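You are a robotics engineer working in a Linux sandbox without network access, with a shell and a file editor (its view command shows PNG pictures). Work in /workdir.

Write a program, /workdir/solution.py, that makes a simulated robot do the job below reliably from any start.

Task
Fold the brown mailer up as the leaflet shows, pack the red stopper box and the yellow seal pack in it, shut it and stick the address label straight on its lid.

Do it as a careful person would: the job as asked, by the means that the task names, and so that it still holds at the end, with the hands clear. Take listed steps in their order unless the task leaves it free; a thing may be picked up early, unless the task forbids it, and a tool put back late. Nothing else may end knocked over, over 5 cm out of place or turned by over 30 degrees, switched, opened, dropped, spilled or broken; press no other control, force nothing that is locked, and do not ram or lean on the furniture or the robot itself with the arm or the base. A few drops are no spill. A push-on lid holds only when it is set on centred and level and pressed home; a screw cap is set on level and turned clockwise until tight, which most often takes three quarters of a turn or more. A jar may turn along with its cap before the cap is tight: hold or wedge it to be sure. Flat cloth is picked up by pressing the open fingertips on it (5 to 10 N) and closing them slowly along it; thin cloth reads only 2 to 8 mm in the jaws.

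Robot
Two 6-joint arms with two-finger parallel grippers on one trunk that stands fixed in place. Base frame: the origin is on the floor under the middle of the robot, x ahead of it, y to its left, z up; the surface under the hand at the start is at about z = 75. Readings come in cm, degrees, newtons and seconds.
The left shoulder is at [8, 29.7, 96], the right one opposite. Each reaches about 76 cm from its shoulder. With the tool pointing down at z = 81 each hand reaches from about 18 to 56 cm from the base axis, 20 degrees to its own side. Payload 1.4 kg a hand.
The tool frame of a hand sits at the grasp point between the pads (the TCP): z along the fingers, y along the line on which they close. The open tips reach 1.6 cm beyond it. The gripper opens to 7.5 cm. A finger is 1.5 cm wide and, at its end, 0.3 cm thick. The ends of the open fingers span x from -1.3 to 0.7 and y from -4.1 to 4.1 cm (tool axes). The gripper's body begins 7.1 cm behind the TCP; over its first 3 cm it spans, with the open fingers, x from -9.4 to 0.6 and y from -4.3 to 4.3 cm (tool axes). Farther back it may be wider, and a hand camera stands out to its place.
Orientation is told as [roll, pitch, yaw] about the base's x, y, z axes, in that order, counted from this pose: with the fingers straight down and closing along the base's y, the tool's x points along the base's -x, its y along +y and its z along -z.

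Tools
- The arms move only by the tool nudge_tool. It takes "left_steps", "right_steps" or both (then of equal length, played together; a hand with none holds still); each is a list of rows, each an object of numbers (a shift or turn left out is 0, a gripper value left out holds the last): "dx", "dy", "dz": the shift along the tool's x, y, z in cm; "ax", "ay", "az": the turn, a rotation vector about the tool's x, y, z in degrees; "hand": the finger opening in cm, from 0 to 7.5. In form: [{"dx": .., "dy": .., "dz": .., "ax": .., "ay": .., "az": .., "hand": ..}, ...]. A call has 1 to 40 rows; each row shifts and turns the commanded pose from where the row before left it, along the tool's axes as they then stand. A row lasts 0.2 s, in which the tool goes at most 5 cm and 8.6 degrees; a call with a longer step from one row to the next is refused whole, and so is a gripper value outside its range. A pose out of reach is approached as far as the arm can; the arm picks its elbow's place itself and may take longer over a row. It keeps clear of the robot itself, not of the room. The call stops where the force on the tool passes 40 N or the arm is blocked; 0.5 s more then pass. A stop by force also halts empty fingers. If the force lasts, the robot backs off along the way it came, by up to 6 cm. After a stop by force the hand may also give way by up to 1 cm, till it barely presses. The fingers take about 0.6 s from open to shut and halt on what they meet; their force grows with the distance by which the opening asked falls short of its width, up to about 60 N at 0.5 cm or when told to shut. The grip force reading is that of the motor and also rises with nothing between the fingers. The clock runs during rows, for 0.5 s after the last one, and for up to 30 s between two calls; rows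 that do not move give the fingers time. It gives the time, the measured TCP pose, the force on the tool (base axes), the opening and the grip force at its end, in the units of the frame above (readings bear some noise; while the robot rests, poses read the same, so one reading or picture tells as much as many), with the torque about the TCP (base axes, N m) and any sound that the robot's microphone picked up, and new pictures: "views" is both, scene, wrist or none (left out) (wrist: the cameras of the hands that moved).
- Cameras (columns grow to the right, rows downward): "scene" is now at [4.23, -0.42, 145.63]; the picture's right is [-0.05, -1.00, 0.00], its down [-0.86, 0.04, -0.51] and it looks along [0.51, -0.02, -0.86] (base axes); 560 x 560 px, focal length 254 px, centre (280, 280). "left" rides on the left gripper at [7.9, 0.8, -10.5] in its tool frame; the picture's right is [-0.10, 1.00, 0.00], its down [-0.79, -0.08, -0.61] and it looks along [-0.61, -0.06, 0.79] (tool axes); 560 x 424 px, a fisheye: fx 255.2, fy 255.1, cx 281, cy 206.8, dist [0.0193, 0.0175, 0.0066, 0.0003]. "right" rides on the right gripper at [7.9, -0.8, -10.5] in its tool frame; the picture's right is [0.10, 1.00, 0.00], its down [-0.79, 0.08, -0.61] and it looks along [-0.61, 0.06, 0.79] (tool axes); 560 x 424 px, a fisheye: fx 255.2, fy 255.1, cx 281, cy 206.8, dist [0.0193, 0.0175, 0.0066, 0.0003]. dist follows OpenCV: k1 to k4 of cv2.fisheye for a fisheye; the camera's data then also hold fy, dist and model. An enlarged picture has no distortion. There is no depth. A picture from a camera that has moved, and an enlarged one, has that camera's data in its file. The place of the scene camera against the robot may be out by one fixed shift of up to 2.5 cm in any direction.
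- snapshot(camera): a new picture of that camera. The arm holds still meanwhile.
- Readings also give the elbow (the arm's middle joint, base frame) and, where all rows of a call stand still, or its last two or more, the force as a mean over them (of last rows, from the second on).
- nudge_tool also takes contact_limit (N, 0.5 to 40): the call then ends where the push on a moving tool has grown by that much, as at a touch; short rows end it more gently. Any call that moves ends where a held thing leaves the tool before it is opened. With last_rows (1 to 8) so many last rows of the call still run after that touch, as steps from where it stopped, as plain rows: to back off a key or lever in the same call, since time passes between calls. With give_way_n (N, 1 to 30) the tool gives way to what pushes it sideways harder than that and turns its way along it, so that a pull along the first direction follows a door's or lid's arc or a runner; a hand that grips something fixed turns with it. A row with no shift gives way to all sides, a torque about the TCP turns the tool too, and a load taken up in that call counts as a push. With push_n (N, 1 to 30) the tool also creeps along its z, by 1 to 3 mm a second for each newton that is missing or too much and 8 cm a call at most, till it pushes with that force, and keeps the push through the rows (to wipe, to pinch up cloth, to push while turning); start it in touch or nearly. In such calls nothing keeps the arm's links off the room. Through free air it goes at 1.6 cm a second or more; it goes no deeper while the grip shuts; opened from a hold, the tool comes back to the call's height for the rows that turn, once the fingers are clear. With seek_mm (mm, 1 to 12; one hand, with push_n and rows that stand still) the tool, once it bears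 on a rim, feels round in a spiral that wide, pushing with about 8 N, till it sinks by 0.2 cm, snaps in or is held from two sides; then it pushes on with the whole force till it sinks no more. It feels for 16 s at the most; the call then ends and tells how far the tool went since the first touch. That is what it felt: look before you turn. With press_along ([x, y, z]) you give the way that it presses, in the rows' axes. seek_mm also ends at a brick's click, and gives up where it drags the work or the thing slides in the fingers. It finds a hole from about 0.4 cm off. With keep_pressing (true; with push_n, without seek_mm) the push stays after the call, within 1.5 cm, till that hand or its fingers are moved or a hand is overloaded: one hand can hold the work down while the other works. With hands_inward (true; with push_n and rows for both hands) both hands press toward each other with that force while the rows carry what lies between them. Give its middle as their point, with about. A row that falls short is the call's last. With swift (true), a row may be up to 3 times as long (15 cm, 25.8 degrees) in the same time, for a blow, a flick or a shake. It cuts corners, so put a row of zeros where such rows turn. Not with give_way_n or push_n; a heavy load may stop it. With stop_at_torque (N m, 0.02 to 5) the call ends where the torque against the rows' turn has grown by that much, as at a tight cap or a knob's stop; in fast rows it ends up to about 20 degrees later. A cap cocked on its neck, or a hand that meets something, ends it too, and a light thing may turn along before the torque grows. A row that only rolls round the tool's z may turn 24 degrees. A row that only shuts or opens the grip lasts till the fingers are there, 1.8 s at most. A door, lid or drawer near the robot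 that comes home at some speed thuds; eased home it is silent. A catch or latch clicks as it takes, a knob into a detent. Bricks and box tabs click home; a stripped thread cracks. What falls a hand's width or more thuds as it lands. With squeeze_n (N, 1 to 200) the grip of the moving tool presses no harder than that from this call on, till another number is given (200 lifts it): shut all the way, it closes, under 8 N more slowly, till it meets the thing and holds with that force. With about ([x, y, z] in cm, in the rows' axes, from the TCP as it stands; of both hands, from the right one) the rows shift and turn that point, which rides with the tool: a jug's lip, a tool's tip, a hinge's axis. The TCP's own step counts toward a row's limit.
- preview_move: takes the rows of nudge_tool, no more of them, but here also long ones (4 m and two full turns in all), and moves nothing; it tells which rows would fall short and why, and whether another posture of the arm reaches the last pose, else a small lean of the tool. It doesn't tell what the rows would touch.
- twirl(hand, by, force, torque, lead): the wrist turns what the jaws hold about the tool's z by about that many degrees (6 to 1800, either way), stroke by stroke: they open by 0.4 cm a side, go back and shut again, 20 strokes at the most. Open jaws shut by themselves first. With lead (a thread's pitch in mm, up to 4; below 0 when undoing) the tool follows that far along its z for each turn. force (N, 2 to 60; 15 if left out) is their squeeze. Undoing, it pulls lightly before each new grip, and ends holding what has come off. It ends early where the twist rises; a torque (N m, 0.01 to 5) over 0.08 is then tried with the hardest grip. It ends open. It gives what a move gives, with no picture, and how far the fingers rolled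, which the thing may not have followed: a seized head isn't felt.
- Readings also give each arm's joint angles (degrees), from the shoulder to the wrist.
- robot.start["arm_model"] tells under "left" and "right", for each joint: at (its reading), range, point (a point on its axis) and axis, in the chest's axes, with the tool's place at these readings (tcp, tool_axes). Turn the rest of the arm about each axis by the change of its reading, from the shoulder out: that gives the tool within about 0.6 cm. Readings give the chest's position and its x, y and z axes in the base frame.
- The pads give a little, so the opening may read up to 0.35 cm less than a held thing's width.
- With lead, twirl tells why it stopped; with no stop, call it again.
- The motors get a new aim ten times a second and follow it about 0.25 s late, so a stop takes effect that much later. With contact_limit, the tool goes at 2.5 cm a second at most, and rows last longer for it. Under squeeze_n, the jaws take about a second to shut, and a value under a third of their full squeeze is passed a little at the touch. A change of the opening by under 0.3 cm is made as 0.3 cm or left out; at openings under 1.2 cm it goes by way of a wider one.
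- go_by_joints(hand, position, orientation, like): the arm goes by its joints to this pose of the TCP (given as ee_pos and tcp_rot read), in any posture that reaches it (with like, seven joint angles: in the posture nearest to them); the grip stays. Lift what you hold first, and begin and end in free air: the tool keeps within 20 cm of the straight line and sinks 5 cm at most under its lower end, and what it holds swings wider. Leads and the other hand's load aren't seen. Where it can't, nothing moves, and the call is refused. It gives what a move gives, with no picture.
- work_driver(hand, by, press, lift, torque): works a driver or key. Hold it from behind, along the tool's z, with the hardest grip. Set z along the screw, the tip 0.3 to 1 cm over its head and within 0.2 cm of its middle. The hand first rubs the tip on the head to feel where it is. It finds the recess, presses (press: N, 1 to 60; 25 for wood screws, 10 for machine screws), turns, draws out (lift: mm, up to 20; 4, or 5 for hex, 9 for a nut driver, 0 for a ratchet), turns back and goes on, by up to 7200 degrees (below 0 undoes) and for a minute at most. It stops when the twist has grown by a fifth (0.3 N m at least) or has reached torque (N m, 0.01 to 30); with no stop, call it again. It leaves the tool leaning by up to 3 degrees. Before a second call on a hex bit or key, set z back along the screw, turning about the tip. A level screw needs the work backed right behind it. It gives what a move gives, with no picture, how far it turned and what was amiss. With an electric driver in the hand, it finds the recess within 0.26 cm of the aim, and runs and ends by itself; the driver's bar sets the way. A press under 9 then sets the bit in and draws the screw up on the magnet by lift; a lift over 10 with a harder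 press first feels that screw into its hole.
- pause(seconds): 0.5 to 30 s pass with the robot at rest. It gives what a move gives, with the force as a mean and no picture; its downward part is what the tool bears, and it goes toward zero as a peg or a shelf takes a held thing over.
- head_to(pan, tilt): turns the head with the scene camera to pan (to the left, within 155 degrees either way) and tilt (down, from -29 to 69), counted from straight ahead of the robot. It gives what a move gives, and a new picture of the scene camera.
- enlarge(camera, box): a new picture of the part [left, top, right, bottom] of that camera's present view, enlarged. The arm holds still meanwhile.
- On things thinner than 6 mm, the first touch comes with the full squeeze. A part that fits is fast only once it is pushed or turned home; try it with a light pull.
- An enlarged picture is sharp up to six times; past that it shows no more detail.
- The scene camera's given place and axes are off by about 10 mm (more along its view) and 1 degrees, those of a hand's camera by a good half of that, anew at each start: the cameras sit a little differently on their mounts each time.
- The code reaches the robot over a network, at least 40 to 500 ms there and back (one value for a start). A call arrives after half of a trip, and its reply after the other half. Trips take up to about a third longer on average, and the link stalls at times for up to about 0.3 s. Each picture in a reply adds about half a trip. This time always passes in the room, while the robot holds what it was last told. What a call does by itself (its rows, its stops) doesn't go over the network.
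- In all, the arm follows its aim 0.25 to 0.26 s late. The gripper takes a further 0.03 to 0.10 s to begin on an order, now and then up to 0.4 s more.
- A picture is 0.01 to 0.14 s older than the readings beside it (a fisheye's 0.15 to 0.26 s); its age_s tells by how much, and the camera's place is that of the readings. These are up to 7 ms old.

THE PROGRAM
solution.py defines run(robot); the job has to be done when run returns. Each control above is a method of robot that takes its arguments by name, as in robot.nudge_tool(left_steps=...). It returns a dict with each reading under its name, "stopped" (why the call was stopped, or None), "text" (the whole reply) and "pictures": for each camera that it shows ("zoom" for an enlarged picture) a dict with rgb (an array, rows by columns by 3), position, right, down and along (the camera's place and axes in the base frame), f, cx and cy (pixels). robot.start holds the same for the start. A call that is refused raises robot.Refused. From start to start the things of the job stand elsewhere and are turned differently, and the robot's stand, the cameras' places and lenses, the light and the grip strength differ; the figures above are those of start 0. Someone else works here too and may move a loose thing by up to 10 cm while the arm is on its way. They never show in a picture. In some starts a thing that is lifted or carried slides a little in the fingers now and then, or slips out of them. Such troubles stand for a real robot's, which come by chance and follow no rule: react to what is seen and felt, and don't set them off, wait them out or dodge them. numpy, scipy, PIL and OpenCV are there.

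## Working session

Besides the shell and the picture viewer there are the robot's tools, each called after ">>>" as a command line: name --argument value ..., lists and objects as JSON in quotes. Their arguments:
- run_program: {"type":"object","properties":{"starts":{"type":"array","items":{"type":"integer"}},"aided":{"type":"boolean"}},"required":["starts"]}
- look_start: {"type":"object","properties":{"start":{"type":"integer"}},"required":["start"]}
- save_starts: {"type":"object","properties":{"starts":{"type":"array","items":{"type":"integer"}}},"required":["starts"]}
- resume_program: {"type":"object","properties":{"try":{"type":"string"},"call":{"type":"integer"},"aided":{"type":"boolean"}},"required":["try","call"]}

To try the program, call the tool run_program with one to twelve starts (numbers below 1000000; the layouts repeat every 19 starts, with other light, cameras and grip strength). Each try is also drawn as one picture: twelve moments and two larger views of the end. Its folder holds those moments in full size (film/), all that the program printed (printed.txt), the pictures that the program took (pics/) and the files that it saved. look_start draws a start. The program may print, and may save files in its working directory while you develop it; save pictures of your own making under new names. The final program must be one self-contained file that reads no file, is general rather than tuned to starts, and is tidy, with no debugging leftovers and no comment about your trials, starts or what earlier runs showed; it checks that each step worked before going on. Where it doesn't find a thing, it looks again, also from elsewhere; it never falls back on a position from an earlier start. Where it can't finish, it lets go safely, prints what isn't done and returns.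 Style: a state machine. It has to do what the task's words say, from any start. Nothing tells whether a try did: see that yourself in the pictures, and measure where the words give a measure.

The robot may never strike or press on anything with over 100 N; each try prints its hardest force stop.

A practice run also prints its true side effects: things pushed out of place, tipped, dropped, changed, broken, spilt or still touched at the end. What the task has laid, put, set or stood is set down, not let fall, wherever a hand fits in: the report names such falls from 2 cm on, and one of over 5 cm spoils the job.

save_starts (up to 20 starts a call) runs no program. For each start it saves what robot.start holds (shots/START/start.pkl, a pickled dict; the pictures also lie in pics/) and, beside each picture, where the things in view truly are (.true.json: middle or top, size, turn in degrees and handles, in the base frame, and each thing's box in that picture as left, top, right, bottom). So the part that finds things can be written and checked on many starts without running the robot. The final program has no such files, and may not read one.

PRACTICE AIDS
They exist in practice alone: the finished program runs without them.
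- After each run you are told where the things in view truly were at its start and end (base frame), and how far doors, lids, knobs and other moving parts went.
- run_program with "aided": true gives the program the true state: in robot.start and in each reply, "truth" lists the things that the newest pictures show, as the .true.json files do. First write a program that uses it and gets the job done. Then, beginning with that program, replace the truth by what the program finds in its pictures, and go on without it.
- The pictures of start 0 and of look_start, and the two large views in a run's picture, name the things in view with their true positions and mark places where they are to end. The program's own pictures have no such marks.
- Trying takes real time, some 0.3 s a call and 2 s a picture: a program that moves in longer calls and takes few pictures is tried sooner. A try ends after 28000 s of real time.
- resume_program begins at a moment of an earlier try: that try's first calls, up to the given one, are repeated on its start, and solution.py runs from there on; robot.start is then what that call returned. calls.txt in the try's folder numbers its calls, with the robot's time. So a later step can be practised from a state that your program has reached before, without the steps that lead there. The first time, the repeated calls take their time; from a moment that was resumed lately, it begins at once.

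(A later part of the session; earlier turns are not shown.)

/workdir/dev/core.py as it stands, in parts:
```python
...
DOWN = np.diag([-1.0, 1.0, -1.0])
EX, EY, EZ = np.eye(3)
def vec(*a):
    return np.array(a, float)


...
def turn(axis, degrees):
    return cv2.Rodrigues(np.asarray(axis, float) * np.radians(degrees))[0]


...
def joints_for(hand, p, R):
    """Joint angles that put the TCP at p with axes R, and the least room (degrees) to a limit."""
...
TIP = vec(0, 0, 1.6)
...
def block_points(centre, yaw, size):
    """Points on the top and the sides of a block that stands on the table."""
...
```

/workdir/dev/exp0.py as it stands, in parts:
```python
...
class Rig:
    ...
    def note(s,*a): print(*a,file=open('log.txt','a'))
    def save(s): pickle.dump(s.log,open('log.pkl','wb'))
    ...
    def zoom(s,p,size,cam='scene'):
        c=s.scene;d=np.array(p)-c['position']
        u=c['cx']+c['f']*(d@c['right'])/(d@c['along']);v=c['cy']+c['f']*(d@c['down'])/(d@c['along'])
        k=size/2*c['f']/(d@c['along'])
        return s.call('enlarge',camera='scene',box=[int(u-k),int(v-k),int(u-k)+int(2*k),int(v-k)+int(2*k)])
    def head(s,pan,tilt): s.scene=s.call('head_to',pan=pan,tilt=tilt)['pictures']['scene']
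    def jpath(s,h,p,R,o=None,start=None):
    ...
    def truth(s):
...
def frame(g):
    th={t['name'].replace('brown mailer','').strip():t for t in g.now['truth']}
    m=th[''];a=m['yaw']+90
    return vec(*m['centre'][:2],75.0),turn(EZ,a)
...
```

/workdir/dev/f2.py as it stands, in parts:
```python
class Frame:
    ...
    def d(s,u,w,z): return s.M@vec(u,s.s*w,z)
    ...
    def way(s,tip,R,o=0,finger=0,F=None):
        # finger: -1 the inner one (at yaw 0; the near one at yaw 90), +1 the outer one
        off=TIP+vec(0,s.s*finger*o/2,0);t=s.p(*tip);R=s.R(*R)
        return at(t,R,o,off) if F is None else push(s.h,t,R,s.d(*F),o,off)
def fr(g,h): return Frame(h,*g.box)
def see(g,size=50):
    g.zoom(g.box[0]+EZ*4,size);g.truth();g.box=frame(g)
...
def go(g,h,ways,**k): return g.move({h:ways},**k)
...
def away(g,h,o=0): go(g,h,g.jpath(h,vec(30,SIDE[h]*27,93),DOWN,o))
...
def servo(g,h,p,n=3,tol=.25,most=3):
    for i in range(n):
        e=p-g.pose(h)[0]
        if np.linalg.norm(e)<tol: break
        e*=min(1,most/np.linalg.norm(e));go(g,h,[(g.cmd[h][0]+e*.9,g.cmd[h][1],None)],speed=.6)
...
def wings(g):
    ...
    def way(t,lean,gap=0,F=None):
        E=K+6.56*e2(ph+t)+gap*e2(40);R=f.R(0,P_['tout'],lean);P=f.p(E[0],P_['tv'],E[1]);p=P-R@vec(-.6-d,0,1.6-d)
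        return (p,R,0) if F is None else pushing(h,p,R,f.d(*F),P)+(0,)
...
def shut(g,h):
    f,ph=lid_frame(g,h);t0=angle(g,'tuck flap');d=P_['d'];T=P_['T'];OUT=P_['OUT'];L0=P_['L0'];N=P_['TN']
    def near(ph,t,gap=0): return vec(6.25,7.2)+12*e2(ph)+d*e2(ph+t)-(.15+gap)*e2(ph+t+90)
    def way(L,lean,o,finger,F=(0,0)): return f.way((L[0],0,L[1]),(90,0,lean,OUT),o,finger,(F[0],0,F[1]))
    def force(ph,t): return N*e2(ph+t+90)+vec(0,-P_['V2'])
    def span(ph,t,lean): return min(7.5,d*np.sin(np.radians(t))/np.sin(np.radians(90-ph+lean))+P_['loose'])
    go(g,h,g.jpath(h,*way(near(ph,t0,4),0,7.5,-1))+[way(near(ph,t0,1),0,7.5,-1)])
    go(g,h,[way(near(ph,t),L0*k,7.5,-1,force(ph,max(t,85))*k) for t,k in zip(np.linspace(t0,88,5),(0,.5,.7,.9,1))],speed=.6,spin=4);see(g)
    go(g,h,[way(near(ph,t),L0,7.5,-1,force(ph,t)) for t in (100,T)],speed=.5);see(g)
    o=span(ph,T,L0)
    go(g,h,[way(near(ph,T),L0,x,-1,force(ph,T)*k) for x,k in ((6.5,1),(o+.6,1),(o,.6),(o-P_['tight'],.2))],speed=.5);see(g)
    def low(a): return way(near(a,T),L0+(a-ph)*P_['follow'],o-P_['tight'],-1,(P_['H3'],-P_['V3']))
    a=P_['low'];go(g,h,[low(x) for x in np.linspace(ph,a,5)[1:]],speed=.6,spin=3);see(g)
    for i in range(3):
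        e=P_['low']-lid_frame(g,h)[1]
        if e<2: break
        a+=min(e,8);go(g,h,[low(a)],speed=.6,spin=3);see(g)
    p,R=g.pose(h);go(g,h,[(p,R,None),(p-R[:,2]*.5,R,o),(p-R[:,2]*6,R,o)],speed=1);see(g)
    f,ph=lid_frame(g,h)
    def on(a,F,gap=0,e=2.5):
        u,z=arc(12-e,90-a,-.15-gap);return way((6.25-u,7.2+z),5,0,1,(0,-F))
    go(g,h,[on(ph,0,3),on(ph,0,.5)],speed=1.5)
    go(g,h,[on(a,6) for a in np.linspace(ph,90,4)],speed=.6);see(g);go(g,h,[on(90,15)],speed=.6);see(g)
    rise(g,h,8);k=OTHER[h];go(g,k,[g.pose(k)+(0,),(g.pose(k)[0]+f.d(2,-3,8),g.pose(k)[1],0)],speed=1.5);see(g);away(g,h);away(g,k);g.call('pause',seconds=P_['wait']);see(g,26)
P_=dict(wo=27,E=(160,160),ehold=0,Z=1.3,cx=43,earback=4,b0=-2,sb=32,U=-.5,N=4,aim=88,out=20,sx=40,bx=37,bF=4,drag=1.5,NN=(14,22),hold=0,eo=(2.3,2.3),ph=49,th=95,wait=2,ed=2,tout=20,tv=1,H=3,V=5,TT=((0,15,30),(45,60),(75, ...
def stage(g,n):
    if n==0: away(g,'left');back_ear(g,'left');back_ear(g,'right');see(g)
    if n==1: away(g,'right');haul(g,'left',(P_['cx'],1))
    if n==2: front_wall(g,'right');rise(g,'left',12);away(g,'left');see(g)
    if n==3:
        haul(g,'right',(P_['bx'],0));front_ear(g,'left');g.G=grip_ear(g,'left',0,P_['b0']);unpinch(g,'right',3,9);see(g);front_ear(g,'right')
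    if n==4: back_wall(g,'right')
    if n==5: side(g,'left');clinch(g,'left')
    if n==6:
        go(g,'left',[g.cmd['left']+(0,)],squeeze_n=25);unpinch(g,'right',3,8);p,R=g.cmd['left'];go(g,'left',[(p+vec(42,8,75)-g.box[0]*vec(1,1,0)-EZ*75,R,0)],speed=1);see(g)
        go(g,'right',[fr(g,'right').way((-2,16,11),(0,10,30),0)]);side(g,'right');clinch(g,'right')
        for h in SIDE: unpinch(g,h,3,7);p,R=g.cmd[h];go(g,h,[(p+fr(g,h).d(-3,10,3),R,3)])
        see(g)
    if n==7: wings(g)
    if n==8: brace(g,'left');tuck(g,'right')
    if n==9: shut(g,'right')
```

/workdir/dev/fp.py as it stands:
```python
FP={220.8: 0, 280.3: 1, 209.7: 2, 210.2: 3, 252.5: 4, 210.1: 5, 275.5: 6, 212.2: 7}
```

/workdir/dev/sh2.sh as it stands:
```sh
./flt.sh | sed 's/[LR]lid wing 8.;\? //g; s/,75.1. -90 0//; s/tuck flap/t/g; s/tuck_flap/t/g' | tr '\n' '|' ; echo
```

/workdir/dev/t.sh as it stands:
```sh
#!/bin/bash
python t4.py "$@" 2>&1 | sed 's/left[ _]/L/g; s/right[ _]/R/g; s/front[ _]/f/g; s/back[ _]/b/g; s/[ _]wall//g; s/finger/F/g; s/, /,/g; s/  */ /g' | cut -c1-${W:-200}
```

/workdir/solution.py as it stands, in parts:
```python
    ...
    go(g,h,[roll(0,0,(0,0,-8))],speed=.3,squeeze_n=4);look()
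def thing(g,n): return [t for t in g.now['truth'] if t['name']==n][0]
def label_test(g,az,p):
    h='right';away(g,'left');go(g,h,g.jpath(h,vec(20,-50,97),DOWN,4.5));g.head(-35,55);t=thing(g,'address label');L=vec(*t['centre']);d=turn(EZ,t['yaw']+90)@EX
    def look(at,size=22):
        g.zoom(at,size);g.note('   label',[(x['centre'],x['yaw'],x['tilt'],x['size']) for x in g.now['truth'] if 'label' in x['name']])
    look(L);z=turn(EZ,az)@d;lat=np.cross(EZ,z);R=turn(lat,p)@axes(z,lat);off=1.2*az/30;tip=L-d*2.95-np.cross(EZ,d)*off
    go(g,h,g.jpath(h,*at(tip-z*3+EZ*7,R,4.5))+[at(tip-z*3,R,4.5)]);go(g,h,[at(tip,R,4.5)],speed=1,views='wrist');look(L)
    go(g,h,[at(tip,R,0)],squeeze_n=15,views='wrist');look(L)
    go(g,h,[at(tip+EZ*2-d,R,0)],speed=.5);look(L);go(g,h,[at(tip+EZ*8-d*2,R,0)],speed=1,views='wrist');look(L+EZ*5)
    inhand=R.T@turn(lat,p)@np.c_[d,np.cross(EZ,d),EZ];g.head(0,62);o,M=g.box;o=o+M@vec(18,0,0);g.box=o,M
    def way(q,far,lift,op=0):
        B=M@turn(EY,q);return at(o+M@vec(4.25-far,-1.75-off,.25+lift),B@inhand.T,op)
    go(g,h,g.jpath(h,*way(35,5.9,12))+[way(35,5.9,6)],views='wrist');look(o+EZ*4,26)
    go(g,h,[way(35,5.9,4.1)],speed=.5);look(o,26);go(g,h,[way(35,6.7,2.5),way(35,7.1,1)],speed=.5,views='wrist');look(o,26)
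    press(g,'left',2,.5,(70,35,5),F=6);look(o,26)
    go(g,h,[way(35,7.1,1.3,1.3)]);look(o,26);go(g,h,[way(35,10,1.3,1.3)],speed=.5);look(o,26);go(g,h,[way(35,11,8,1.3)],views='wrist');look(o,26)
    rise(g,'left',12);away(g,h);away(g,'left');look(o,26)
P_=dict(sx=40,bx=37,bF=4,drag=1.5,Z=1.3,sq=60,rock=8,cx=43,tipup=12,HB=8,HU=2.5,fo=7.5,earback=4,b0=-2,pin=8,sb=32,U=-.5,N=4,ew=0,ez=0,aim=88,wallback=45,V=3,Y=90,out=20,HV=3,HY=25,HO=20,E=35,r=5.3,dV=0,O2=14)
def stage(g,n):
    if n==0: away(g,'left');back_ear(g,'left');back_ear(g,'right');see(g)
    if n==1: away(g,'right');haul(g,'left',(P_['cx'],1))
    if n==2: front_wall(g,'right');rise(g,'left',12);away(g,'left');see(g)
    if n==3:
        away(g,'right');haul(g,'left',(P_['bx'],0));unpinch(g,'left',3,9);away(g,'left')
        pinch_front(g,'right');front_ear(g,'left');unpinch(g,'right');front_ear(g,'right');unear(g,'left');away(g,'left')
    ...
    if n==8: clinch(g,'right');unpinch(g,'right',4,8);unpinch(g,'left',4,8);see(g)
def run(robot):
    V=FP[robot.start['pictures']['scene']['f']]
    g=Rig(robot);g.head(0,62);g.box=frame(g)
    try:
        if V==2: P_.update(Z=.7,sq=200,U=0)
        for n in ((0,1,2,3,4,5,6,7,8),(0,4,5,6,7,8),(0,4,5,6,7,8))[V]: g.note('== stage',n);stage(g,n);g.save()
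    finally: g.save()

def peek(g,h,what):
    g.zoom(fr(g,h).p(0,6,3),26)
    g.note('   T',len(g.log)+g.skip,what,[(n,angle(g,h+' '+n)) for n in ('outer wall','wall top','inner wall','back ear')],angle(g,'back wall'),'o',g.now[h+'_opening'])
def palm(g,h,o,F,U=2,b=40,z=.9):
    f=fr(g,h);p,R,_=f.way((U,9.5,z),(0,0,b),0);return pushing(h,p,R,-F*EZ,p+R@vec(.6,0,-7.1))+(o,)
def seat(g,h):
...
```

```bash
cd /workdir/dev; python - <<'E'
s=open('f2.py').read()
a=s.index("P_=dict(")
s=s[:a]+'''def thing(g,n):
    g.zoom(g.items[n],26);t=[t for t in g.now['truth'] if t['name']==n][0];g.items[n]=vec(*t['centre']);g.note('   item',t['centre'],t['yaw'],t['tilt']);return t
def pick(g,h,n,leans,backs=(0,)):
    t=thing(g,n);c=vec(*t['centre'][:2],75.8);best=None
    for lean in leans:
        for back in backs:
            for k in (0,180):
                M=turn(EZ,t['yaw']+k);R=M@turn(EY,-lean)@DOWN;p=c-M[:,0]*back-R@TIP
                if best is None and min(joints_for(h,p+EZ*z,R)[1] for z in (0,5))>6: best=(p,R,lean,back)
    if best is None: return
    p,R,lean,back=best;go(g,h,g.jpath(h,p+EZ*5,R,7.5));servo(g,h,p+EZ*5);d=g.cmd[h][0]-p-EZ*5
    go(g,h,[(p+d,R,7.5)],speed=1);servo(g,h,p,1);go(g,h,[g.cmd[h]+(0,)],squeeze_n=25);thing(g,n)
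    go(g,h,[(p+EZ*5,R,0)],speed=1);thing(g,n);return lean,back,t['size'][1]
def pack(g,h,n,v):
    away(g,h,7.5);G=pick(g,h,n,(30,35,25,40))
    if not G:
        lean,back,w=pick(g,h,n,(50,60,70,75),(1,2,3));R=turn(EY,-lean)@DOWN;p=vec(57-back,32,75.8)-R@TIP
        go(g,h,[(p+EZ*4,R,0)],speed=1.5);go(g,h,[(p+EZ*.5,R,0)],speed=.6);servo(g,h,p,2);go(g,h,[g.cmd[h]+(7.5,),(p+EZ*6,R,7.5)],speed=1.5)
        g.items[n]=vec(57,32,76);away(g,h,7.5);G=pick(g,h,n,(30,35,25,40))
    lean,back,w=G;see(g);f=fr(g,h);R=(0,0,lean);u=.5-back
    go(g,h,[(g.cmd[h][0]+EZ*7,g.cmd[h][1],0),f.way((u-1.5,14,11.5),R),f.way((u-.3,v,11),R)],speed=2);servo(g,h,f.way((u,v,10),R)[0])
    go(g,h,[(g.cmd[h][0]-EZ*8,g.cmd[h][1],0)],speed=1);servo(g,h,f.way((u,v,1.15),R)[0],2);g.items[n]=f.p(u,v,1);thing(g,n)
    go(g,h,[g.cmd[h]+(w+.7,)]);go(g,h,[(g.cmd[h][0]+f.d(-1,-np.sign(v)*.4,10),g.cmd[h][1],None)],speed=1);go(g,h,[f.way((-4,16,13),R,w+.7)]);thing(g,n);see(g)
'''+s[a:]
s=s.replace("    if n==7: wings(g)","    if n==6.5: away(g,'right');pack(g,'left','yellow seal pack',-3.1);pack(g,'left','red stopper box',3.2);away(g,'left')\n    if n==7: wings(g)")
s=s.replace("go(g,h,[way(near(ph,t),L0,7.5,-1,force(ph,t)) for t in (100,T)]","go(g,h,[way(near(ph,t),L0,6.2,-1,force(ph,t)) for t in (100,T)]").replace("((6.5,1),(o+.6,1)","((5.5,1),(o+.6,1)")
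s=s.replace("f.way((L[0],0,L[1]),(90,0,lean,OUT),o,finger,(F[0],0,F[1]))","f.way((L[0],-1,L[1]),(90,0,lean,OUT),o,finger,(F[0],0,F[1]))")
s=s.replace("p+vec(42,8,75)","p+vec(43,7,75)")
s+='''
def run(robot):
    V=FP[robot.start['pictures']['scene']['f']]
    g=Rig(robot);g.items={'red stopper box':vec(49.5,30.2,76),'yellow seal pack':vec(71,26,76)};g.truth();g.head(0,62);g.box=frame(g);g.truth()
    g.fixed=[block_points(vec(45.2,-39.5,0),0,(12,12,7.5))]
    try:
        if V==1: P_.update(NN=(14,),hold=10,E=(150,150),ehold=8)
        if V==2: P_.update(NN=(22,30),E=(165,170))
        for n in (0,1,2,3,4,5,6,6.5,7,8,9):
            if n==6.5 and V==2: continue
            g.note('== stage',n);stage(g,n);g.save()
    finally: g.save()
'''
open('f2.py','w').write(s)
E
sed -i 's/f.way((u-1.5,14,11.5),R),f.way((u-.3,v,11),R)\]/f.way((u-1.5,14,11.5),R),f.way((u-.3,v,11),R)]/' f2.py
cat fp.py; W=300 ./t.sh f2.py 7 9 tag=p c='(43,7)' yaw=0 load=.1 az=90 el=0 size=36 cols=6 sl='slice(5,17)'| bash sh2.sh; cat core.py exp0.py fp.py f2.py > ../solution.py; python -c "import ast;ast.parse(open('/workdir/solution.py').read());print('ok')"
```

```text
FP={220.8: 0, 280.3: 1, 209.7: 2, 210.2: 3, 252.5: 4, 210.1: 5, 275.5: 6, 212.2: 7}
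 T 1 M [43.0,7.0; # |== stage 7 t 1| T 5 M [43.3,7.0; Llid wing 19; Rlid wing 20 # RFa|Rlid_wing 41,LFa|Llid_wing 47| T 7 M [43.2,6.9; lid 2; t -4; Llid wing 94; Rlid wing 95 # LFa|Llid_wing 37,RFa|Rlid_wing 28,LFb|t 2,RFb|t 1| T 9 M [43.5,7.0; lid 49; t -6; Llid wing 94; Rlid wing 95 # LFb|t 2,RFb|t 2,LFa|Llid_wing 40,RFa|Rlid_wing 41| T 12 M [43.4,7.0; lid 46; # LFb|t 2,LFa|Llid_wing 18,RFa|Rlid_wing 41,RFb|t 0| T 14 M [43.4,7.0; lid 45; # |== stage 8 t 23| route 4 0 0.4 # | T 18 M [43.4,7.0; lid 44; # bwall|LFb 6| route 4 0 0.3 # | T 21 M [43.4,7.0; lid 43; t 28; # bwall|LFb 6,RFa|t 8| T 23 M [43.4,7.0; lid 43; t 63; # bwall|LFb 6,RFa|t 7| T 25 M [43.4,7.0; lid 43; t 82; # bwall|LFb 6,RFa|t 5| T 27 M [43.4,7.0; lid 43; t 40; # bwall|LFb 6,RFa|t 4|== stage 9 t 49| route 4 0 0.1 # | T 30 M [43.4,7.0; lid 43; t 91; # bwall|LFb 6,!ARMS|b2-f2 7,RFa|t 6,!ARMS|b2-w2 6| T 32 M [43.5,6.9,75.1] -89 0; lid 42; t 116; # !ARMS|b2-w2 10,bwall|LFb 7,RFa|t 6| T 34 M [43.9,6.7,75.1] -87 0; lid 41; t 126; # !ARMS|b2-w2 13,bwall|LFb 6,RFa|t 8,lid|RFa 9| T 36 M [43.9,6.7,75.1] -87 0; lid 70; t 116; # bwall|LFb 6,lid|RFa 15,RFa|t 7| T 38 M [43.9,6.7,75.1] -87 0; fwall 83; lid 70; t 100; # bwall|LFb 6,lid|RFa 14,RFa|t 7| T 41 M [43.8,6.7,75.1] -87 0; fwall 83; lid 85; t 93; # bwall|LFb 6,lid|RFa 9| T 43 M [43.8,6.7,75.1] -87 0; fwall 83; lid 91; t 89; # bwall|LFb 6,lid|RFa 15| T 46 M [43.8,6.7,75.1] -86 0; fwall 84; lid 90; t 89; # bwall|LFb 6,lid|RFa 10| T 50 M [43.8,6.7,75.1] -86 0; fwall 84; lid 90; t 89; # |
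ok
```

```bash
cd /workdir/dev; sed -i "s/f.way((L\[0\],-1,L\[1\])/f.way((L[0],P_['sv'],L[1])/; s/ed=2,/ed=2,sv=0.5,/; s/if V==2: P_.update(/if V==2: P_.update(sv=-1,/" f2.py; cat core.py exp0.py fp.py f2.py > ../solution.py; python -c "import ast;ast.parse(open('/workdir/solution.py').read());print('ok')"
```

```text
ok
```

>>> run_program --starts '[9,28,47]' --aided true

```text
start 9: the program ran to its end; ended at 299 s after 159 calls; force stops 0; side effects: sp mailer right side is still touched; sp mailer right inner is still touched; sp mailer left side is still touched; picture: runs/027_start9/film.png
truly, at the start (base frame, cm): brown mailer middle [35.9, -0.1, 75.1], turned -85.0 degrees; red stopper box middle [49.5, 30.2, 76.4], turned 166.0 degrees; brown mailer inside top [36.3, 0.0, 75.3], turned -85.0 degrees; yellow seal pack middle [71.4, 25.8, 75.9], turned 138.0 degrees; address label middle [41.0, -39.5, 82.5], turned -91.0 degrees; brown mailer right front ear middle [27.5, -13.1, 75.1], turned to -0.0 degrees (shut 90.0, open 0.0); brown mailer right outer wall middle [37.1, -13.4, 75.1], turned to 0.0 degrees (shut 90.0, open 0.0); brown mailer front wall middle [26.2, -0.9, 75.1], turned to 0.0 degrees (shut 90.0, open 0.0); brown mailer right wall top middle [37.5, -17.3, 75.1], turned to 0.0 degrees (shut 90.0, open 0.0); brown mailer right inner wall middle [37.8, -21.1, 75.1], turned to 0.0 degrees (shut 90.0, open 0.0); brown mailer right back ear middle [46.5, -11.4, 75.1], turned to 0.0 degrees (shut 90.0, open 0.0); brown mailer back wall middle [45.5, 0.8, 75.1], turned to -0.0 degrees (shut 90.0, open 0.0); brown mailer left front ear middle [25.2, 11.3, 75.1], turned to -0.0 degrees (shut 90.0, open 0.0);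 brown mailer left outer wall middle [34.6, 13.3, 75.1], turned to 0.0 degrees (shut 90.0, open 0.0); brown mailer right lid wing middle [56.1, -9.6, 75.1], turned to 0.0 degrees (shut 90.0, open 0.0); brown mailer left back ear middle [44.3, 13.0, 75.1], turned to 0.0 degrees (shut 90.0, open 0.0)
truly, at the end (base frame, cm): brown mailer middle [27.9, -25.7, 87.0], turned -89.0 degrees; red stopper box middle [47.2, 30.3, 76.4], turned 162.0 degrees; yellow seal pack middle [58.7, 23.6, 75.9], turned 169.0 degrees; address label middle [41.0, -39.5, 82.5], turned -91.0 degrees; brown mailer right inner wall middle [30.5, -33.8, 92.4], turned to 113.8 degrees (shut 90.0, open 0.0); brown mailer right outer wall middle [30.3, -34.4, 92.3], turned to 90.4 degrees (shut 90.0, open 0.0); brown mailer right wall top middle [32.6, -33.3, 95.0], turned to 66.1 degrees (shut 90.0, open 0.0); brown mailer right front ear middle [27.5, -33.6, 94.4], turned to 90.0 degrees (shut 90.0, open 0.0); brown mailer right back ear middle [33.4, -34.7, 90.0], turned to 90.0 degrees (shut 90.0, open 0.0); brown mailer left outer wall middle [30.0, -15.7, 87.2], turned to 93.3 degrees (shut 90.0, open 0.0); brown mailer front wall middle [25.1, -24.0, 93.6], turned to 86.0 degrees (shut 90.0, open 0.0); brown mailer right lid wing middle [42.4, -35.1, 95.1], turned to 0.2 degrees (shut 90.0, open 0.0); brown mailer back wall middle [35.3, -26.0, 85.7], turned to 82.7 degrees (shut 90.0, open 0.0); brown mailer left wall top middle [32.4, -15.3, 90.1], turned to 45.6 degrees (shut 90.0, open 0.0); brown mailer left front ear middle [25.7, -17.5, 91.2], turned to 160.2 degrees (shut 90.0, open 0.0); brown mailer left back ear middle [33.5, -18.0, 85.1], turned to 125.5 degrees (shut 90.0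, open 0.0)
truly, parts that move: brown mailer right front ear turns from 90 (shut) to 0 (open) degrees: -0 at the start, -76.5 to 158.7 on the way, 90 at the end; brown mailer right outer wall turns from 90 (shut) to 0 (open) degrees: 0 at the start, -0.3 to 90.4 on the way, 90.4 at the end; brown mailer front wall turns from 90 (shut) to 0 (open) degrees: 0 at the start, 0 to 160.9 on the way, 86 at the end; brown mailer right wall top turns from 90 (shut) to 0 (open) degrees: 0 at the start, -0.1 to 84.5 on the way, 66.1 at the end; brown mailer right inner wall turns from 90 (shut) to 0 (open) degrees: 0 at the start, 0 to 113.8 on the way, 113.8 at the end; brown mailer right back ear turns from 90 (shut) to 0 (open) degrees: 0 at the start, 0 to 172 on the way, 90 at the end; brown mailer back wall turns from 90 (shut) to 0 (open) degrees: -0 at the start, -1.1 to 89 on the way, 82.7 at the end; brown mailer left front ear turns from 90 (shut) to 0 (open) degrees: -0 at the start, -76.5 to 161.3 on the way, 160.2 at the end

start 28: the program ran to its end; ended at 427 s after 232 calls; force stops 0; side effects: sp mailer lid is still touched; sp mailer flap is still touched; picture: runs/027_start28/film.png
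truly, at the start (base frame, cm): brown mailer middle [35.9, -0.1, 75.1], turned -85.0 degrees; red stopper box middle [49.5, 30.2, 76.4], turned 166.0 degrees; brown mailer inside top [36.3, 0.0, 75.3], turned -85.0 degrees; yellow seal pack middle [71.4, 25.8, 75.9], turned 138.0 degrees; address label middle [41.0, -39.5, 82.5], turned -91.0 degrees; brown mailer right front ear middle [27.5, -13.1, 75.1], turned to -0.0 degrees (shut 90.0, open 0.0); brown mailer right outer wall middle [37.1, -13.4, 75.1], turned to 0.0 degrees (shut 90.0, open 0.0); brown mailer right wall top middle [37.5, -17.3, 75.1], turned to 0.0 degrees (shut 90.0, open 0.0); brown mailer right inner wall middle [37.8, -21.1, 75.1], turned to 0.0 degrees (shut 90.0, open 0.0); brown mailer front wall middle [26.2, -0.9, 75.1], turned to 0.0 degrees (shut 90.0, open 0.0); brown mailer right back ear middle [46.5, -11.4, 75.1], turned to 0.0 degrees (shut 90.0, open 0.0); brown mailer back wall middle [45.5, 0.8, 75.1], turned to -0.0 degrees (shut 90.0, open 0.0); brown mailer left front ear middle [25.2, 11.3, 75.1], turned to -0.0 degrees (shut 90.0, open 0.0); brown mailer right lid wing middle [56.1, -9.6, 75.1], turned to 0.0 degrees (shut 90.0, open 0.0); brown mailer left outer wall middle [34.6, 13.3, 75.1], turned to 0.0 degrees (shut 90.0, open 0.0); brown mailer lid middle [55.0, 1.7, 75.1], turned to -0.0 degrees (shut 90.0, open 0.0)
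truly, at the end (base frame, cm): brown mailer middle [34.1, -7.6, 77.0], turned -100.0 degrees; red stopper box middle [35.0, -3.8, 78.7], turned 169.0 degrees; brown mailer inside top [34.4, -7.7, 77.3], turned -100.0 degrees; yellow seal pack middle [42.1, 5.7, 75.9], turned 174.0 degrees; address label middle [41.0, -39.5, 82.5], turned -91.0 degrees; brown mailer tuck flap middle [30.7, -7.0, 91.2], turned to 163.7 degrees (shut 90.0, open 0.0); brown mailer lid middle [33.3, -7.5, 89.8], turned to 26.3 degrees (shut 90.0, open 0.0); brown mailer back wall middle [38.7, -8.4, 82.3], turned to 91.2 degrees (shut 90.0, open 0.0); brown mailer right lid wing middle [30.4, -18.0, 88.8], turned to 35.1 degrees (shut 90.0, open 0.0); brown mailer left back ear middle [37.8, 1.4, 81.3], turned to 89.5 degrees (shut 90.0, open 0.0); brown mailer right inner wall middle [30.2, -17.8, 83.5], turned to 71.4 degrees (shut 90.0, open 0.0); brown mailer left lid wing middle [34.1, 3.4, 88.8], turned to 34.6 degrees (shut 90.0, open 0.0); brown mailer left inner wall middle [34.5, 1.6, 80.4], turned to 83.3 degrees (shut 90.0, open 0.0); brown mailer left outer wall middle [34.6, 2.3, 80.4], turned to 89.5 degrees (shut 90.0, open 0.0); brown mailer left wall top middle [33.5, 2.2, 83.7], turned to 96.1 degrees (shut 90.0, open 0.0); brown mailer front wall middle [27.2, -6.4, 78.5], turned to 89.5 degrees (shut 90.0, open 0.0)
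truly, parts that move: brown mailer right front ear turns from 90 (shut) to 0 (open) degrees: -0 at the start, -70.6 to 149.1 on the way, 88.5 at the end; brown mailer right outer wall turns from 90 (shut) to 0 (open) degrees: 0 at the start, -0.3 to 90.3 on the way, 51.9 at the end; brown mailer right wall top turns from 90 (shut) to 0 (open) degrees: 0 at the start, 0 to 99.7 on the way, 43.9 at the end; brown mailer right inner wall turns from 90 (shut) to 0 (open) degrees: 0 at the start, 0 to 110.8 on the way, 71.4 at the end; brown mailer front wall turns from 90 (shut) to 0 (open) degrees: 0 at the start, 0 to 158.8 on the way, 89.5 at the end; brown mailer right back ear turns from 90 (shut) to 0 (open) degrees: 0 at the start, 0 to 172 on the way, 90.3 at the end; brown mailer back wall turns from 90 (shut) to 0 (open) degrees: -0 at the start, -1 to 91.2 on the way, 91.2 at the end; brown mailer left front ear turns from 90 (shut) to 0 (open) degrees: -0 at the start, -70.6 to 152.6 on the way, 89.5 at the end

start 47: the program ran to its end; ended at 298 s after 148 calls; force stops 0; side effects: sp mailer left dust is still touched; picture: runs/027_start47/film.png
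truly, at the start (base frame, cm): brown mailer middle [35.9, -0.1, 75.1], turned -85.0 degrees; red stopper box middle [49.5, 30.2, 76.4], turned 166.0 degrees; brown mailer inside top [36.3, 0.0, 75.3], turned -85.0 degrees; yellow seal pack middle [71.4, 25.8, 75.9], turned 138.0 degrees; address label middle [40.9, -39.5, 82.5], turned -91.0 degrees; brown mailer left inner wall middle [33.9, 21.0, 75.1], turned to 0.0 degrees (shut 90.0, open 0.0); brown mailer left wall top middle [34.3, 17.1, 75.1], turned to 0.0 degrees (shut 90.0, open 0.0); brown mailer right front ear middle [27.5, -13.2, 75.1], turned to -0.0 degrees (shut 90.0, open 0.0); brown mailer right outer wall middle [37.1, -13.4, 75.1], turned to 0.0 degrees (shut 90.0, open 0.0); brown mailer left outer wall middle [34.6, 13.3, 75.1], turned to 0.0 degrees (shut 90.0, open 0.0); brown mailer front wall middle [26.2, -1.0, 75.1], turned to 0.0 degrees (shut 90.0, open 0.0); brown mailer right wall top middle [37.5, -17.3, 75.1], turned to 0.0 degrees (shut 90.0, open 0.0); brown mailer left front ear middle [25.2, 11.3, 75.1], turned to -0.0 degrees (shut 90.0, open 0.0); brown mailer left back ear middle [44.3, 13.0, 75.1], turned to 0.0 degrees (shut 90.0, open 0.0); brown mailer right inner wall middle [37.8, -21.1, 75.1], turned to 0.0 degrees (shut 90.0, open 0.0); brown mailer right back ear middle [46.5, -11.4, 75.1], turned to 0.0 degrees (shut 90.0, open 0.0)
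truly, at the end (base frame, cm): brown mailer middle [51.3, -12.3, 79.4], turned -35.0 degrees; red stopper box middle [49.5, 30.2, 76.4], turned 166.0 degrees; brown mailer inside top [51.5, -12.0, 79.2], turned -35.0 degrees; yellow seal pack middle [71.4, 25.8, 75.9], turned 138.0 degrees; address label middle [40.9, -39.5, 82.5], turned -91.0 degrees; brown mailer left lid wing middle [48.5, 3.6, 81.2], turned to 4.3 degrees (shut 90.0, open 0.0); brown mailer left inner wall middle [44.8, -1.7, 84.7], turned to 59.4 degrees (shut 90.0, open 0.0); brown mailer left back ear middle [48.0, -0.4, 77.9], turned to 89.3 degrees (shut 90.0, open 0.0); brown mailer left wall top middle [41.4, -0.9, 83.4], turned to 48.5 degrees (shut 90.0, open 0.0); brown mailer left outer wall middle [42.2, -3.9, 81.3], turned to 47.3 degrees (shut 90.0, open 0.0); brown mailer left front ear middle [43.2, -7.0, 84.3], turned to 85.8 degrees (shut 90.0, open 0.0); brown mailer lid middle [58.0, -2.7, 81.1], turned to 88.4 degrees (shut 90.0, open 0.0); brown mailer front wall middle [50.1, -14.1, 86.2], turned to 88.1 degrees (shut 90.0, open 0.0); brown mailer tuck flap middle [58.1, -2.5, 90.3], turned to 2.3 degrees (shut 90.0, open 0.0); brown mailer back wall middle [55.9, -5.7, 75.1], turned to 43.2 degrees (shut 90.0, open 0.0); brown mailer right front ear middle [59.2, -18.0, 84.3], turned to 85.7 degrees (shut 90.0, open 0.0)
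truly, parts that move: brown mailer left inner wall turns from 90 (shut) to 0 (open) degrees: 0 at the start, 0 to 111.5 on the way, 59.4 at the end; brown mailer left wall top turns from 90 (shut) to 0 (open) degrees: 0 at the start, 0 to 99.8 on the way, 48.5 at the end; brown mailer right front ear turns from 90 (shut) to 0 (open) degrees: -0 at the start, -78.5 to 160.7 on the way, 85.7 at the end; brown mailer right outer wall turns from 90 (shut) to 0 (open) degrees: 0 at the start, -0.4 to 90.4 on the way, 49.5 at the end; brown mailer left outer wall turns from 90 (shut) to 0 (open) degrees: 0 at the start, -0.5 to 90.3 on the way, 47.3 at the end; brown mailer front wall turns from 90 (shut) to 0 (open) degrees: 0 at the start, 0 to 161.5 on the way, 88.1 at the end; brown mailer right wall top turns from 90 (shut) to 0 (open) degrees: 0 at the start, 0 to 84.9 on the way, 43.8 at the end; brown mailer left front ear turns from 90 (shut) to 0 (open) degrees: -0 at the start, -78.5 to 162.4 on the way, 85.8 at the end
```

```bash
cd /workdir/dev; cat > ls.sh <<'E'
#!/bin/bash
# ls.sh RUN FROM TO : truth lines of a log, short
f=$(ls -d /workdir/runs/$1* | head -1)/log.txt
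sed -n "/stage ${2:-0}\$/,/stage ${3:-99}\$/p" $f | grep -E '^   |^==|NOT' | sed -E 's/left /L/g; s/right /R/g; s/front /f/g; s/back /b/g; s/ ?wall top/top/g; s/ wall//g; s/  */ /g; s/, /,/g; s/,75.1\]/]/; s/\.0 0;/;/; s/lid wing/wing/g; s/tuck flap/t/' | python -c "
import sys,re
last={}
for l in sys.stdin:
    l=l.strip()
    if l.startswith('T '):
        p=[x.strip() for x in l.split(' ',2)[2].split(';')] if l.count(' ')>1 else [];o=[]
        for x in p:
            k=x.split(' ')[0]
            if not x: continue
            v=x.split(' ',1)[1]
            if k=='M':
                if last.get(k)!=v: o.append(v)
            elif k not in last or abs(float(last[k])-float(v))>1.5: o.append(k+v)
            else: continue
            last[k]=v
        print(l.split(' ')[1]+':',*o,end=' | ')
    else: print(('\n' if '==' in l else '')+l[:150],end=' | ')
"
echo
E
chmod +x ls.sh; for r in 9 28 47; do echo "#### $r"; ./ls.sh 027_start$r 2; done
```

```text
#### 9

== stage 2 | 36: [43.7,0.9,77.9] -90.0 10 Lbear92 bwall-1 lid10 Rbear90 | 40: [43.7,1.1,77.3] -90.0 8 fwall2 Lbear90 bwall3 Louter-1 Lwing1 lid2 | 43: [43.7,0.9] -89 fwall23 Louter1 | 45: fwall131 | 47: fwall151 Lfear-39 Rfear-39 | 49: fwall161 Rfear-76 Lfear-76 | 51: fwall90 Rfear-38 Lfear-38 | 54: | 
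== stage 3 | 57: [43.6,1.2] -89 Rbear88 t1 | 59: [38.0,-0.1,75.2] -91 bwall1 lid-1 | 62: [37.3,-0.3,75.3] -89.0 1 Lfear16 | 64: [37.6,0.7,75.2] -92 Lfear161 | 66: [37.4,0.4,75.2] -91 Lfear85 | 70: [37.0,1.2,75.2] -94 | 73: [36.9,1.5,75.3] -95.0 1 Rfear11 fwall88 | 75: [36.7,1.3,75.2] -94 Rfear159 bwall-1 lid1 | 77: [36.8,1.3,75.2] -94 Rfear83 fwall90 | 
== stage 4 | 80: [36.8,1.3] -95 bwall38 | 86: | 88: [38.9,1.2,75.2] -95 bwall86 | 90: bwall88 | 
== stage 5 | 95: [39.0,1.2,75.3] -95.0 1 Linner6 Router1 Ltop6 Louter12 | 97: [38.0,0.1] -89 Rbear95 Ltop100 Linner15 Louter90 Lfear90 | 100: [38.1,0.0] -89 Linner110 Ltop71 | 103: | 
== stage 6 | 108: [41.3,7.0,75.3] -94.0 1 Rbear90 fwall88 bwall83 | 114: [41.4,7.8,75.4] -94.0 1 Rinner6 Rtop6 Router12 | 116: [41.6,8.3,75.4] -94.0 1 Linner108 Rtop79 Rinner30 Rfear90 Router90 | 119: [41.7,8.5,75.4] -94.0 1 Rinner112 Rtop68 | 122: [41.8,8.2,75.4] -93.0 1 Rinner88 Rtop81 | 128: [37.3,-5.1,80.3] -93.0 28 Router88 Rtop65 | 
== stage 6.5 | item [71.4,25.8,75.9] 138.0 0 | item [71.4,25.8,75.9] 138.0 0 | item [71.5,25.8,75.9] 137.0 0 | item [70.9,25.8,79.6] 137.0 1 | item [57.9,32.0,75.9] 177.0 0 | item [58.7,23.6,75.9] 169.0 0 | item [58.7,23.6,75.9] 169.0 0 | 155: [27.3,-17.6,88.9] -90.0 40 Rinner113 Router90 Rtop67 fwall86 Lfear85 Lbear86 | !! STOPPED 156 None ['row 36 (row 36: the arm would meet the other arm; short by 1.9 cm and 0.0 degrees)'] | !! STOPPED 157 None ['row 1 (row 1: the arm would meet the other arm; short by 0.4 cm and 0.0 degrees)'] | !! STOPPED 158 None ['row 1 (row 1: the arm would meet the other arm; short by 0.6 cm and 0.0 degrees)'] | !! STOPPED 159 None ['row 1 (row 1: the arm would meet the other arm; short by 0.6 cm and 0.0 degrees)'] | 
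#### 28

== stage 2 | 36: [43.8,0.8,77.8] -90.0 10 Lbear92 bwall-1 lid9 Rbear90 | 40: [43.9,0.9,77.2] -90.0 7 fwall2 Lbear90 bwall3 Louter-1 Lwing1 lid2 | 43: [43.9,0.8] -89 fwall19 Louter1 | 45: fwall130 | 47: fwall151 Rfear-39 Lfear-39 | 49: fwall159 Rfear-71 Lfear-71 | 51: fwall95 Rfear-40 Lfear-40 | 54: | 
== stage 3 | 57: [43.9,1.2,75.2] -89 | 59: [38.1,0.0,75.2] -91 Rbear88 bwall1 lid-1 | 62: [37.5,-0.2,75.3] -90.0 1 Lfear16 Router1 fwall90 | 64: [37.7,0.7,75.2] -92 Lfear152 | 66: | 68: [37.6,0.4,75.2] -91 Lfear91 | 72: [37.1,1.2,75.2] -94 | 75: [36.8,1.5,75.2] -95 Rfear11 | 77: [36.8,1.4,75.2] -95 Rfear149 fwall88 bwall-1 lid1 | 79: [36.8,1.4,75.3] -95.0 1 | 81: [36.9,1.5,75.2] -95 Rfear88 | 
== stage 4 | 84: [36.9,1.5] -95 bwall38 | 90: | 92: [38.8,1.5] -94 Rbear90 bwall86 | 94: [38.8,1.5,75.2] -94 bwall88 | 
== stage 5 | 99: [38.9,1.5,75.3] -94.0 1 Linner6 Ltop7 Louter11 | 101: [38.1,0.5] -89 Rbear95 Ltop100 Linner17 Louter90 | 104: [38.2,0.3,75.2] -90 Linner106 Ltop74 | !! 106 heard click,click | 107: [38.2,0.3] -90 Linner87 Ltop92 | 
== stage 6 | 112: [41.5,6.9,75.3] -95.0 1 Linner90 Ltop90 Rbear90 | 118: [41.6,7.6,75.3] -95.0 1 Rinner6 Rtop7 Router12 | 120: [41.8,8.2,75.3] -95.0 1 Rtop99 Rinner10 Rfear90 Router90 | 123: [41.8,8.4,75.3] -95.0 1 Rinner111 Rtop69 | 126: [41.8,8.3,75.3] -95.0 1 Rinner109 | 132: [41.8,8.2] -95 | 
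== stage 6.5 | item [71.4,25.8,75.9] 138.0 0 | item [71.4,25.8,75.9] 138.0 0 | route 4 0 0.4 | item [71.5,25.9,75.9] 136.0 0 | item [71.2,25.9,79.8] 136.0 1 | route 4 0 0.2 | item [58.2,32.0,75.9] 177.0 0 | route 4 0 0.1 | item [58.3,32.1,75.9] 177.0 0 | item [57.9,32.1,80.1] 177.0 1 | 162: | item [42.2,5.6,76.4] 175.0 1 | item [42.1,5.7,75.9] 174.0 0 | 172: [37.1,-9.8] -104 t1 | item [47.4,30.3,76.4] 163.0 0 | item [47.4,30.3,76.4] 163.0 0 | item [47.0,30.3,80.9] 163.0 1 | 182: | item [38.8,-6.4,76.7] 166.0 1 | item [38.6,-5.7,76.7] 162.0 0 | 194: [36.7,-9.0] -108 Lwing-1 | 
== stage 7 | 199: [37.5,-9.2,75.2] -108 Lwing15 Rwing20 Rtop62 lid3 Rinner65 Router88 | 201: [37.6,-9.1,75.3] -111.0 1 Lwing92 Rwing92 Rinner63 lid1 t-9 Rtop54 | !! STOPPED 202 None ["row 11 (row 11: the arm would meet the robot's body; short by 0.5 cm and 3.0 degrees)"] | 203: [37.4,-8.9,75.5] -110.0 3 Lwing94 Rwing94 Rinner108 lid18 Rtop10 t-1 | 206: [36.6,-8.6] -109 Rinner76 Rwing52 Lwing51 Rfear88 Rtop41 Router52 | 208: | 
== stage 8 | NOT REACHABLE L[46.54307612 -7.69264853 84.61299309] [ 35. 77. 14. 79. 51. -71.] | route 3 0 0.3 | 211: [34.7,-7.7,75.2] -102 bwall91 Rinner74 Rtop44 lid8 | route 4 0 0.1 | 214: [34.7,-7.7] -102 t1 | 216: [34.6,-7.8] -101 t61 lid6 | 218: [34.5,-7.8,75.2] -100 t89 fwall90 | 220: [34.4,-7.8] -100 t45 | 
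== stage 9 | route 4 0 0.0 | 223: t111 lid19 Linner88 Rwing50 Ltop92 Lwing48 Rinner72 | 225: t134 lid13 | 227: [34.5,-7.8,75.3] -100.0 1 t142 lid17 | !! STOPPED 228 None ["row 23 (row 23: the arm would meet the robot's body; short by 0.5 cm and 2.0 degrees)"] | 229: [34.0,-7.7,77.1] -100.0 19 t165 lid25 Rwing38 Lwing40 Linner83 Ltop96 | !! STOPPED 230 None ["row 1 (row 1: the arm would meet the robot's body; short by 0.6 cm and 1.0 degrees)"] | 231: [34.1,-7.6,77.1] -100.0 18 Rwing36 Lwing38 | !! STOPPED 232 None ["row 1 (row 1: the arm would meet the robot's body; short by 0.6 cm and 1.0 degrees)"] | 
#### 47

== stage 2 | 36: [43.6,0.7,77.9] -90.0 10 Lbear92 bwall-1 lid10 Rbear90 | 40: [43.7,0.8,77.2] -90.0 7 fwall2 Lbear90 bwall2 Lwing1 lid2 | 43: [43.6,0.8,75.2] -90 fwall23 Louter1 | 45: [43.6,0.8] -90 fwall129 | 47: fwall160 Rfear-72 Lfear-72 | 49: fwall162 Rfear-78 Lfear-78 | 51: fwall92 Rfear-41 Lfear-41 | 54: | 
== stage 3 | 57: [43.7,1.0,75.2] -90 | 59: [38.0,0.1] -91 Rbear88 lid-1 | 62: [37.4,-0.2,75.3] -89.0 1 Rbear90 Lfear16 Rwing1 Router1 fwall90 | 64: [37.8,1.0,75.2] -93 Rbear87 Lfear162 | 66: [37.5,0.6,75.2] -91 Lfear87 | 70: [37.2,1.3,75.2] -94 | 73: [37.0,1.7,75.3] -95.0 1 Rfear11 fwall88 | 75: [36.9,1.3,75.3] -93.0 1 Rfear161 bwall-2 lid1 | 77: [37.0,1.5,75.3] -94.0 1 Rfear86 | 
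== stage 4 | 80: [36.9,1.6] -95 bwall38 | 86: [36.9,1.6,75.2] -95 Rbear89 | 88: [39.0,1.4,75.2] -95 bwall86 | 90: bwall88 | 
== stage 5 | 95: [39.0,1.4,75.2] -95.0 1 Linner6 Ltop7 Louter11 | 97: [38.3,0.6] -91 Rbear93 Ltop100 Linner15 Louter90 Lfear90 | 100: [38.4,0.5,75.2] -92 Linner111 Ltop69 | 103: [38.4,0.5] -92 Linner107 | 
== stage 6 | 108: [41.0,7.2,75.4] -97.0 1 Linner111 Rbear91 bwall83 | 114: [41.2,7.7,75.3] -97.0 1 Rinner6 Rtop7 Router13 | 116: [41.5,8.3,75.3] -97.0 1 Rtop78 Rinner29 Rfear90 Router90 | 119: [41.5,8.4,75.3] -97.0 1 Linner109 Rinner111 Ltop71 Rtop69 | 122: [41.7,8.1,75.4] -96.0 1 Rinner88 Rbear89 Rtop80 | 128: [36.4,-5.0,80.4] -96.0 29 Router88 Rtop66 | 
== stage 7 | route 4 0 0.1 | 132: [33.1,-1.5,75.2] -81 t2 lid32 Rinner58 Rtop44 Lbear86 Rbear87 Linner60 Router50 bwall54 | 134: [43.9,-10.6,75.2] -11 lid38 Lfear86 Ltop48 Louter49 bwall47 | 136: [43.2,-7.7,82.3] -4.0 47 lid92 bwall44 | !! STOPPED 138 None ["row 1 (row 1: the arm would meet the robot's body; short by 1.0 cm and 0.0 degrees)"] | 139: [43.8,-9.6,76.1] -11.0 9 Louter47 lid48 bwall47 Rfear86 | 141: [43.5,-7.0,75.3] -23.0 1 lid44 bwall43 | 
== stage 8 | route 4 0 0.5 | 144: [51.3,-12.3,79.4] -35.0 43 Lwing4 Lbear89 lid88 | NOT REACHABLE R[ 48.7981631 -17.3779226 97.84447203] [ 15. 64. 14. 115. 75. -42.] | route 3 0 0.6 | !! STOPPED 145 None ['row 34 (row 34: joint 4 at its end (1 is at the shoulder); short by 0.5 cm and 3.0 degrees)'] | !! STOPPED 146 None ['row 2 (row 2: joint 4 at its end (1 is at the shoulder); short by 0.6 cm and 2.0 degrees)'] | 147: | !! STOPPED 148 None ['row 4 (row 4: joint 4 at its end (1 is at the shoulder); short by 0.5 cm and 1.0 degrees)'] | 
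```

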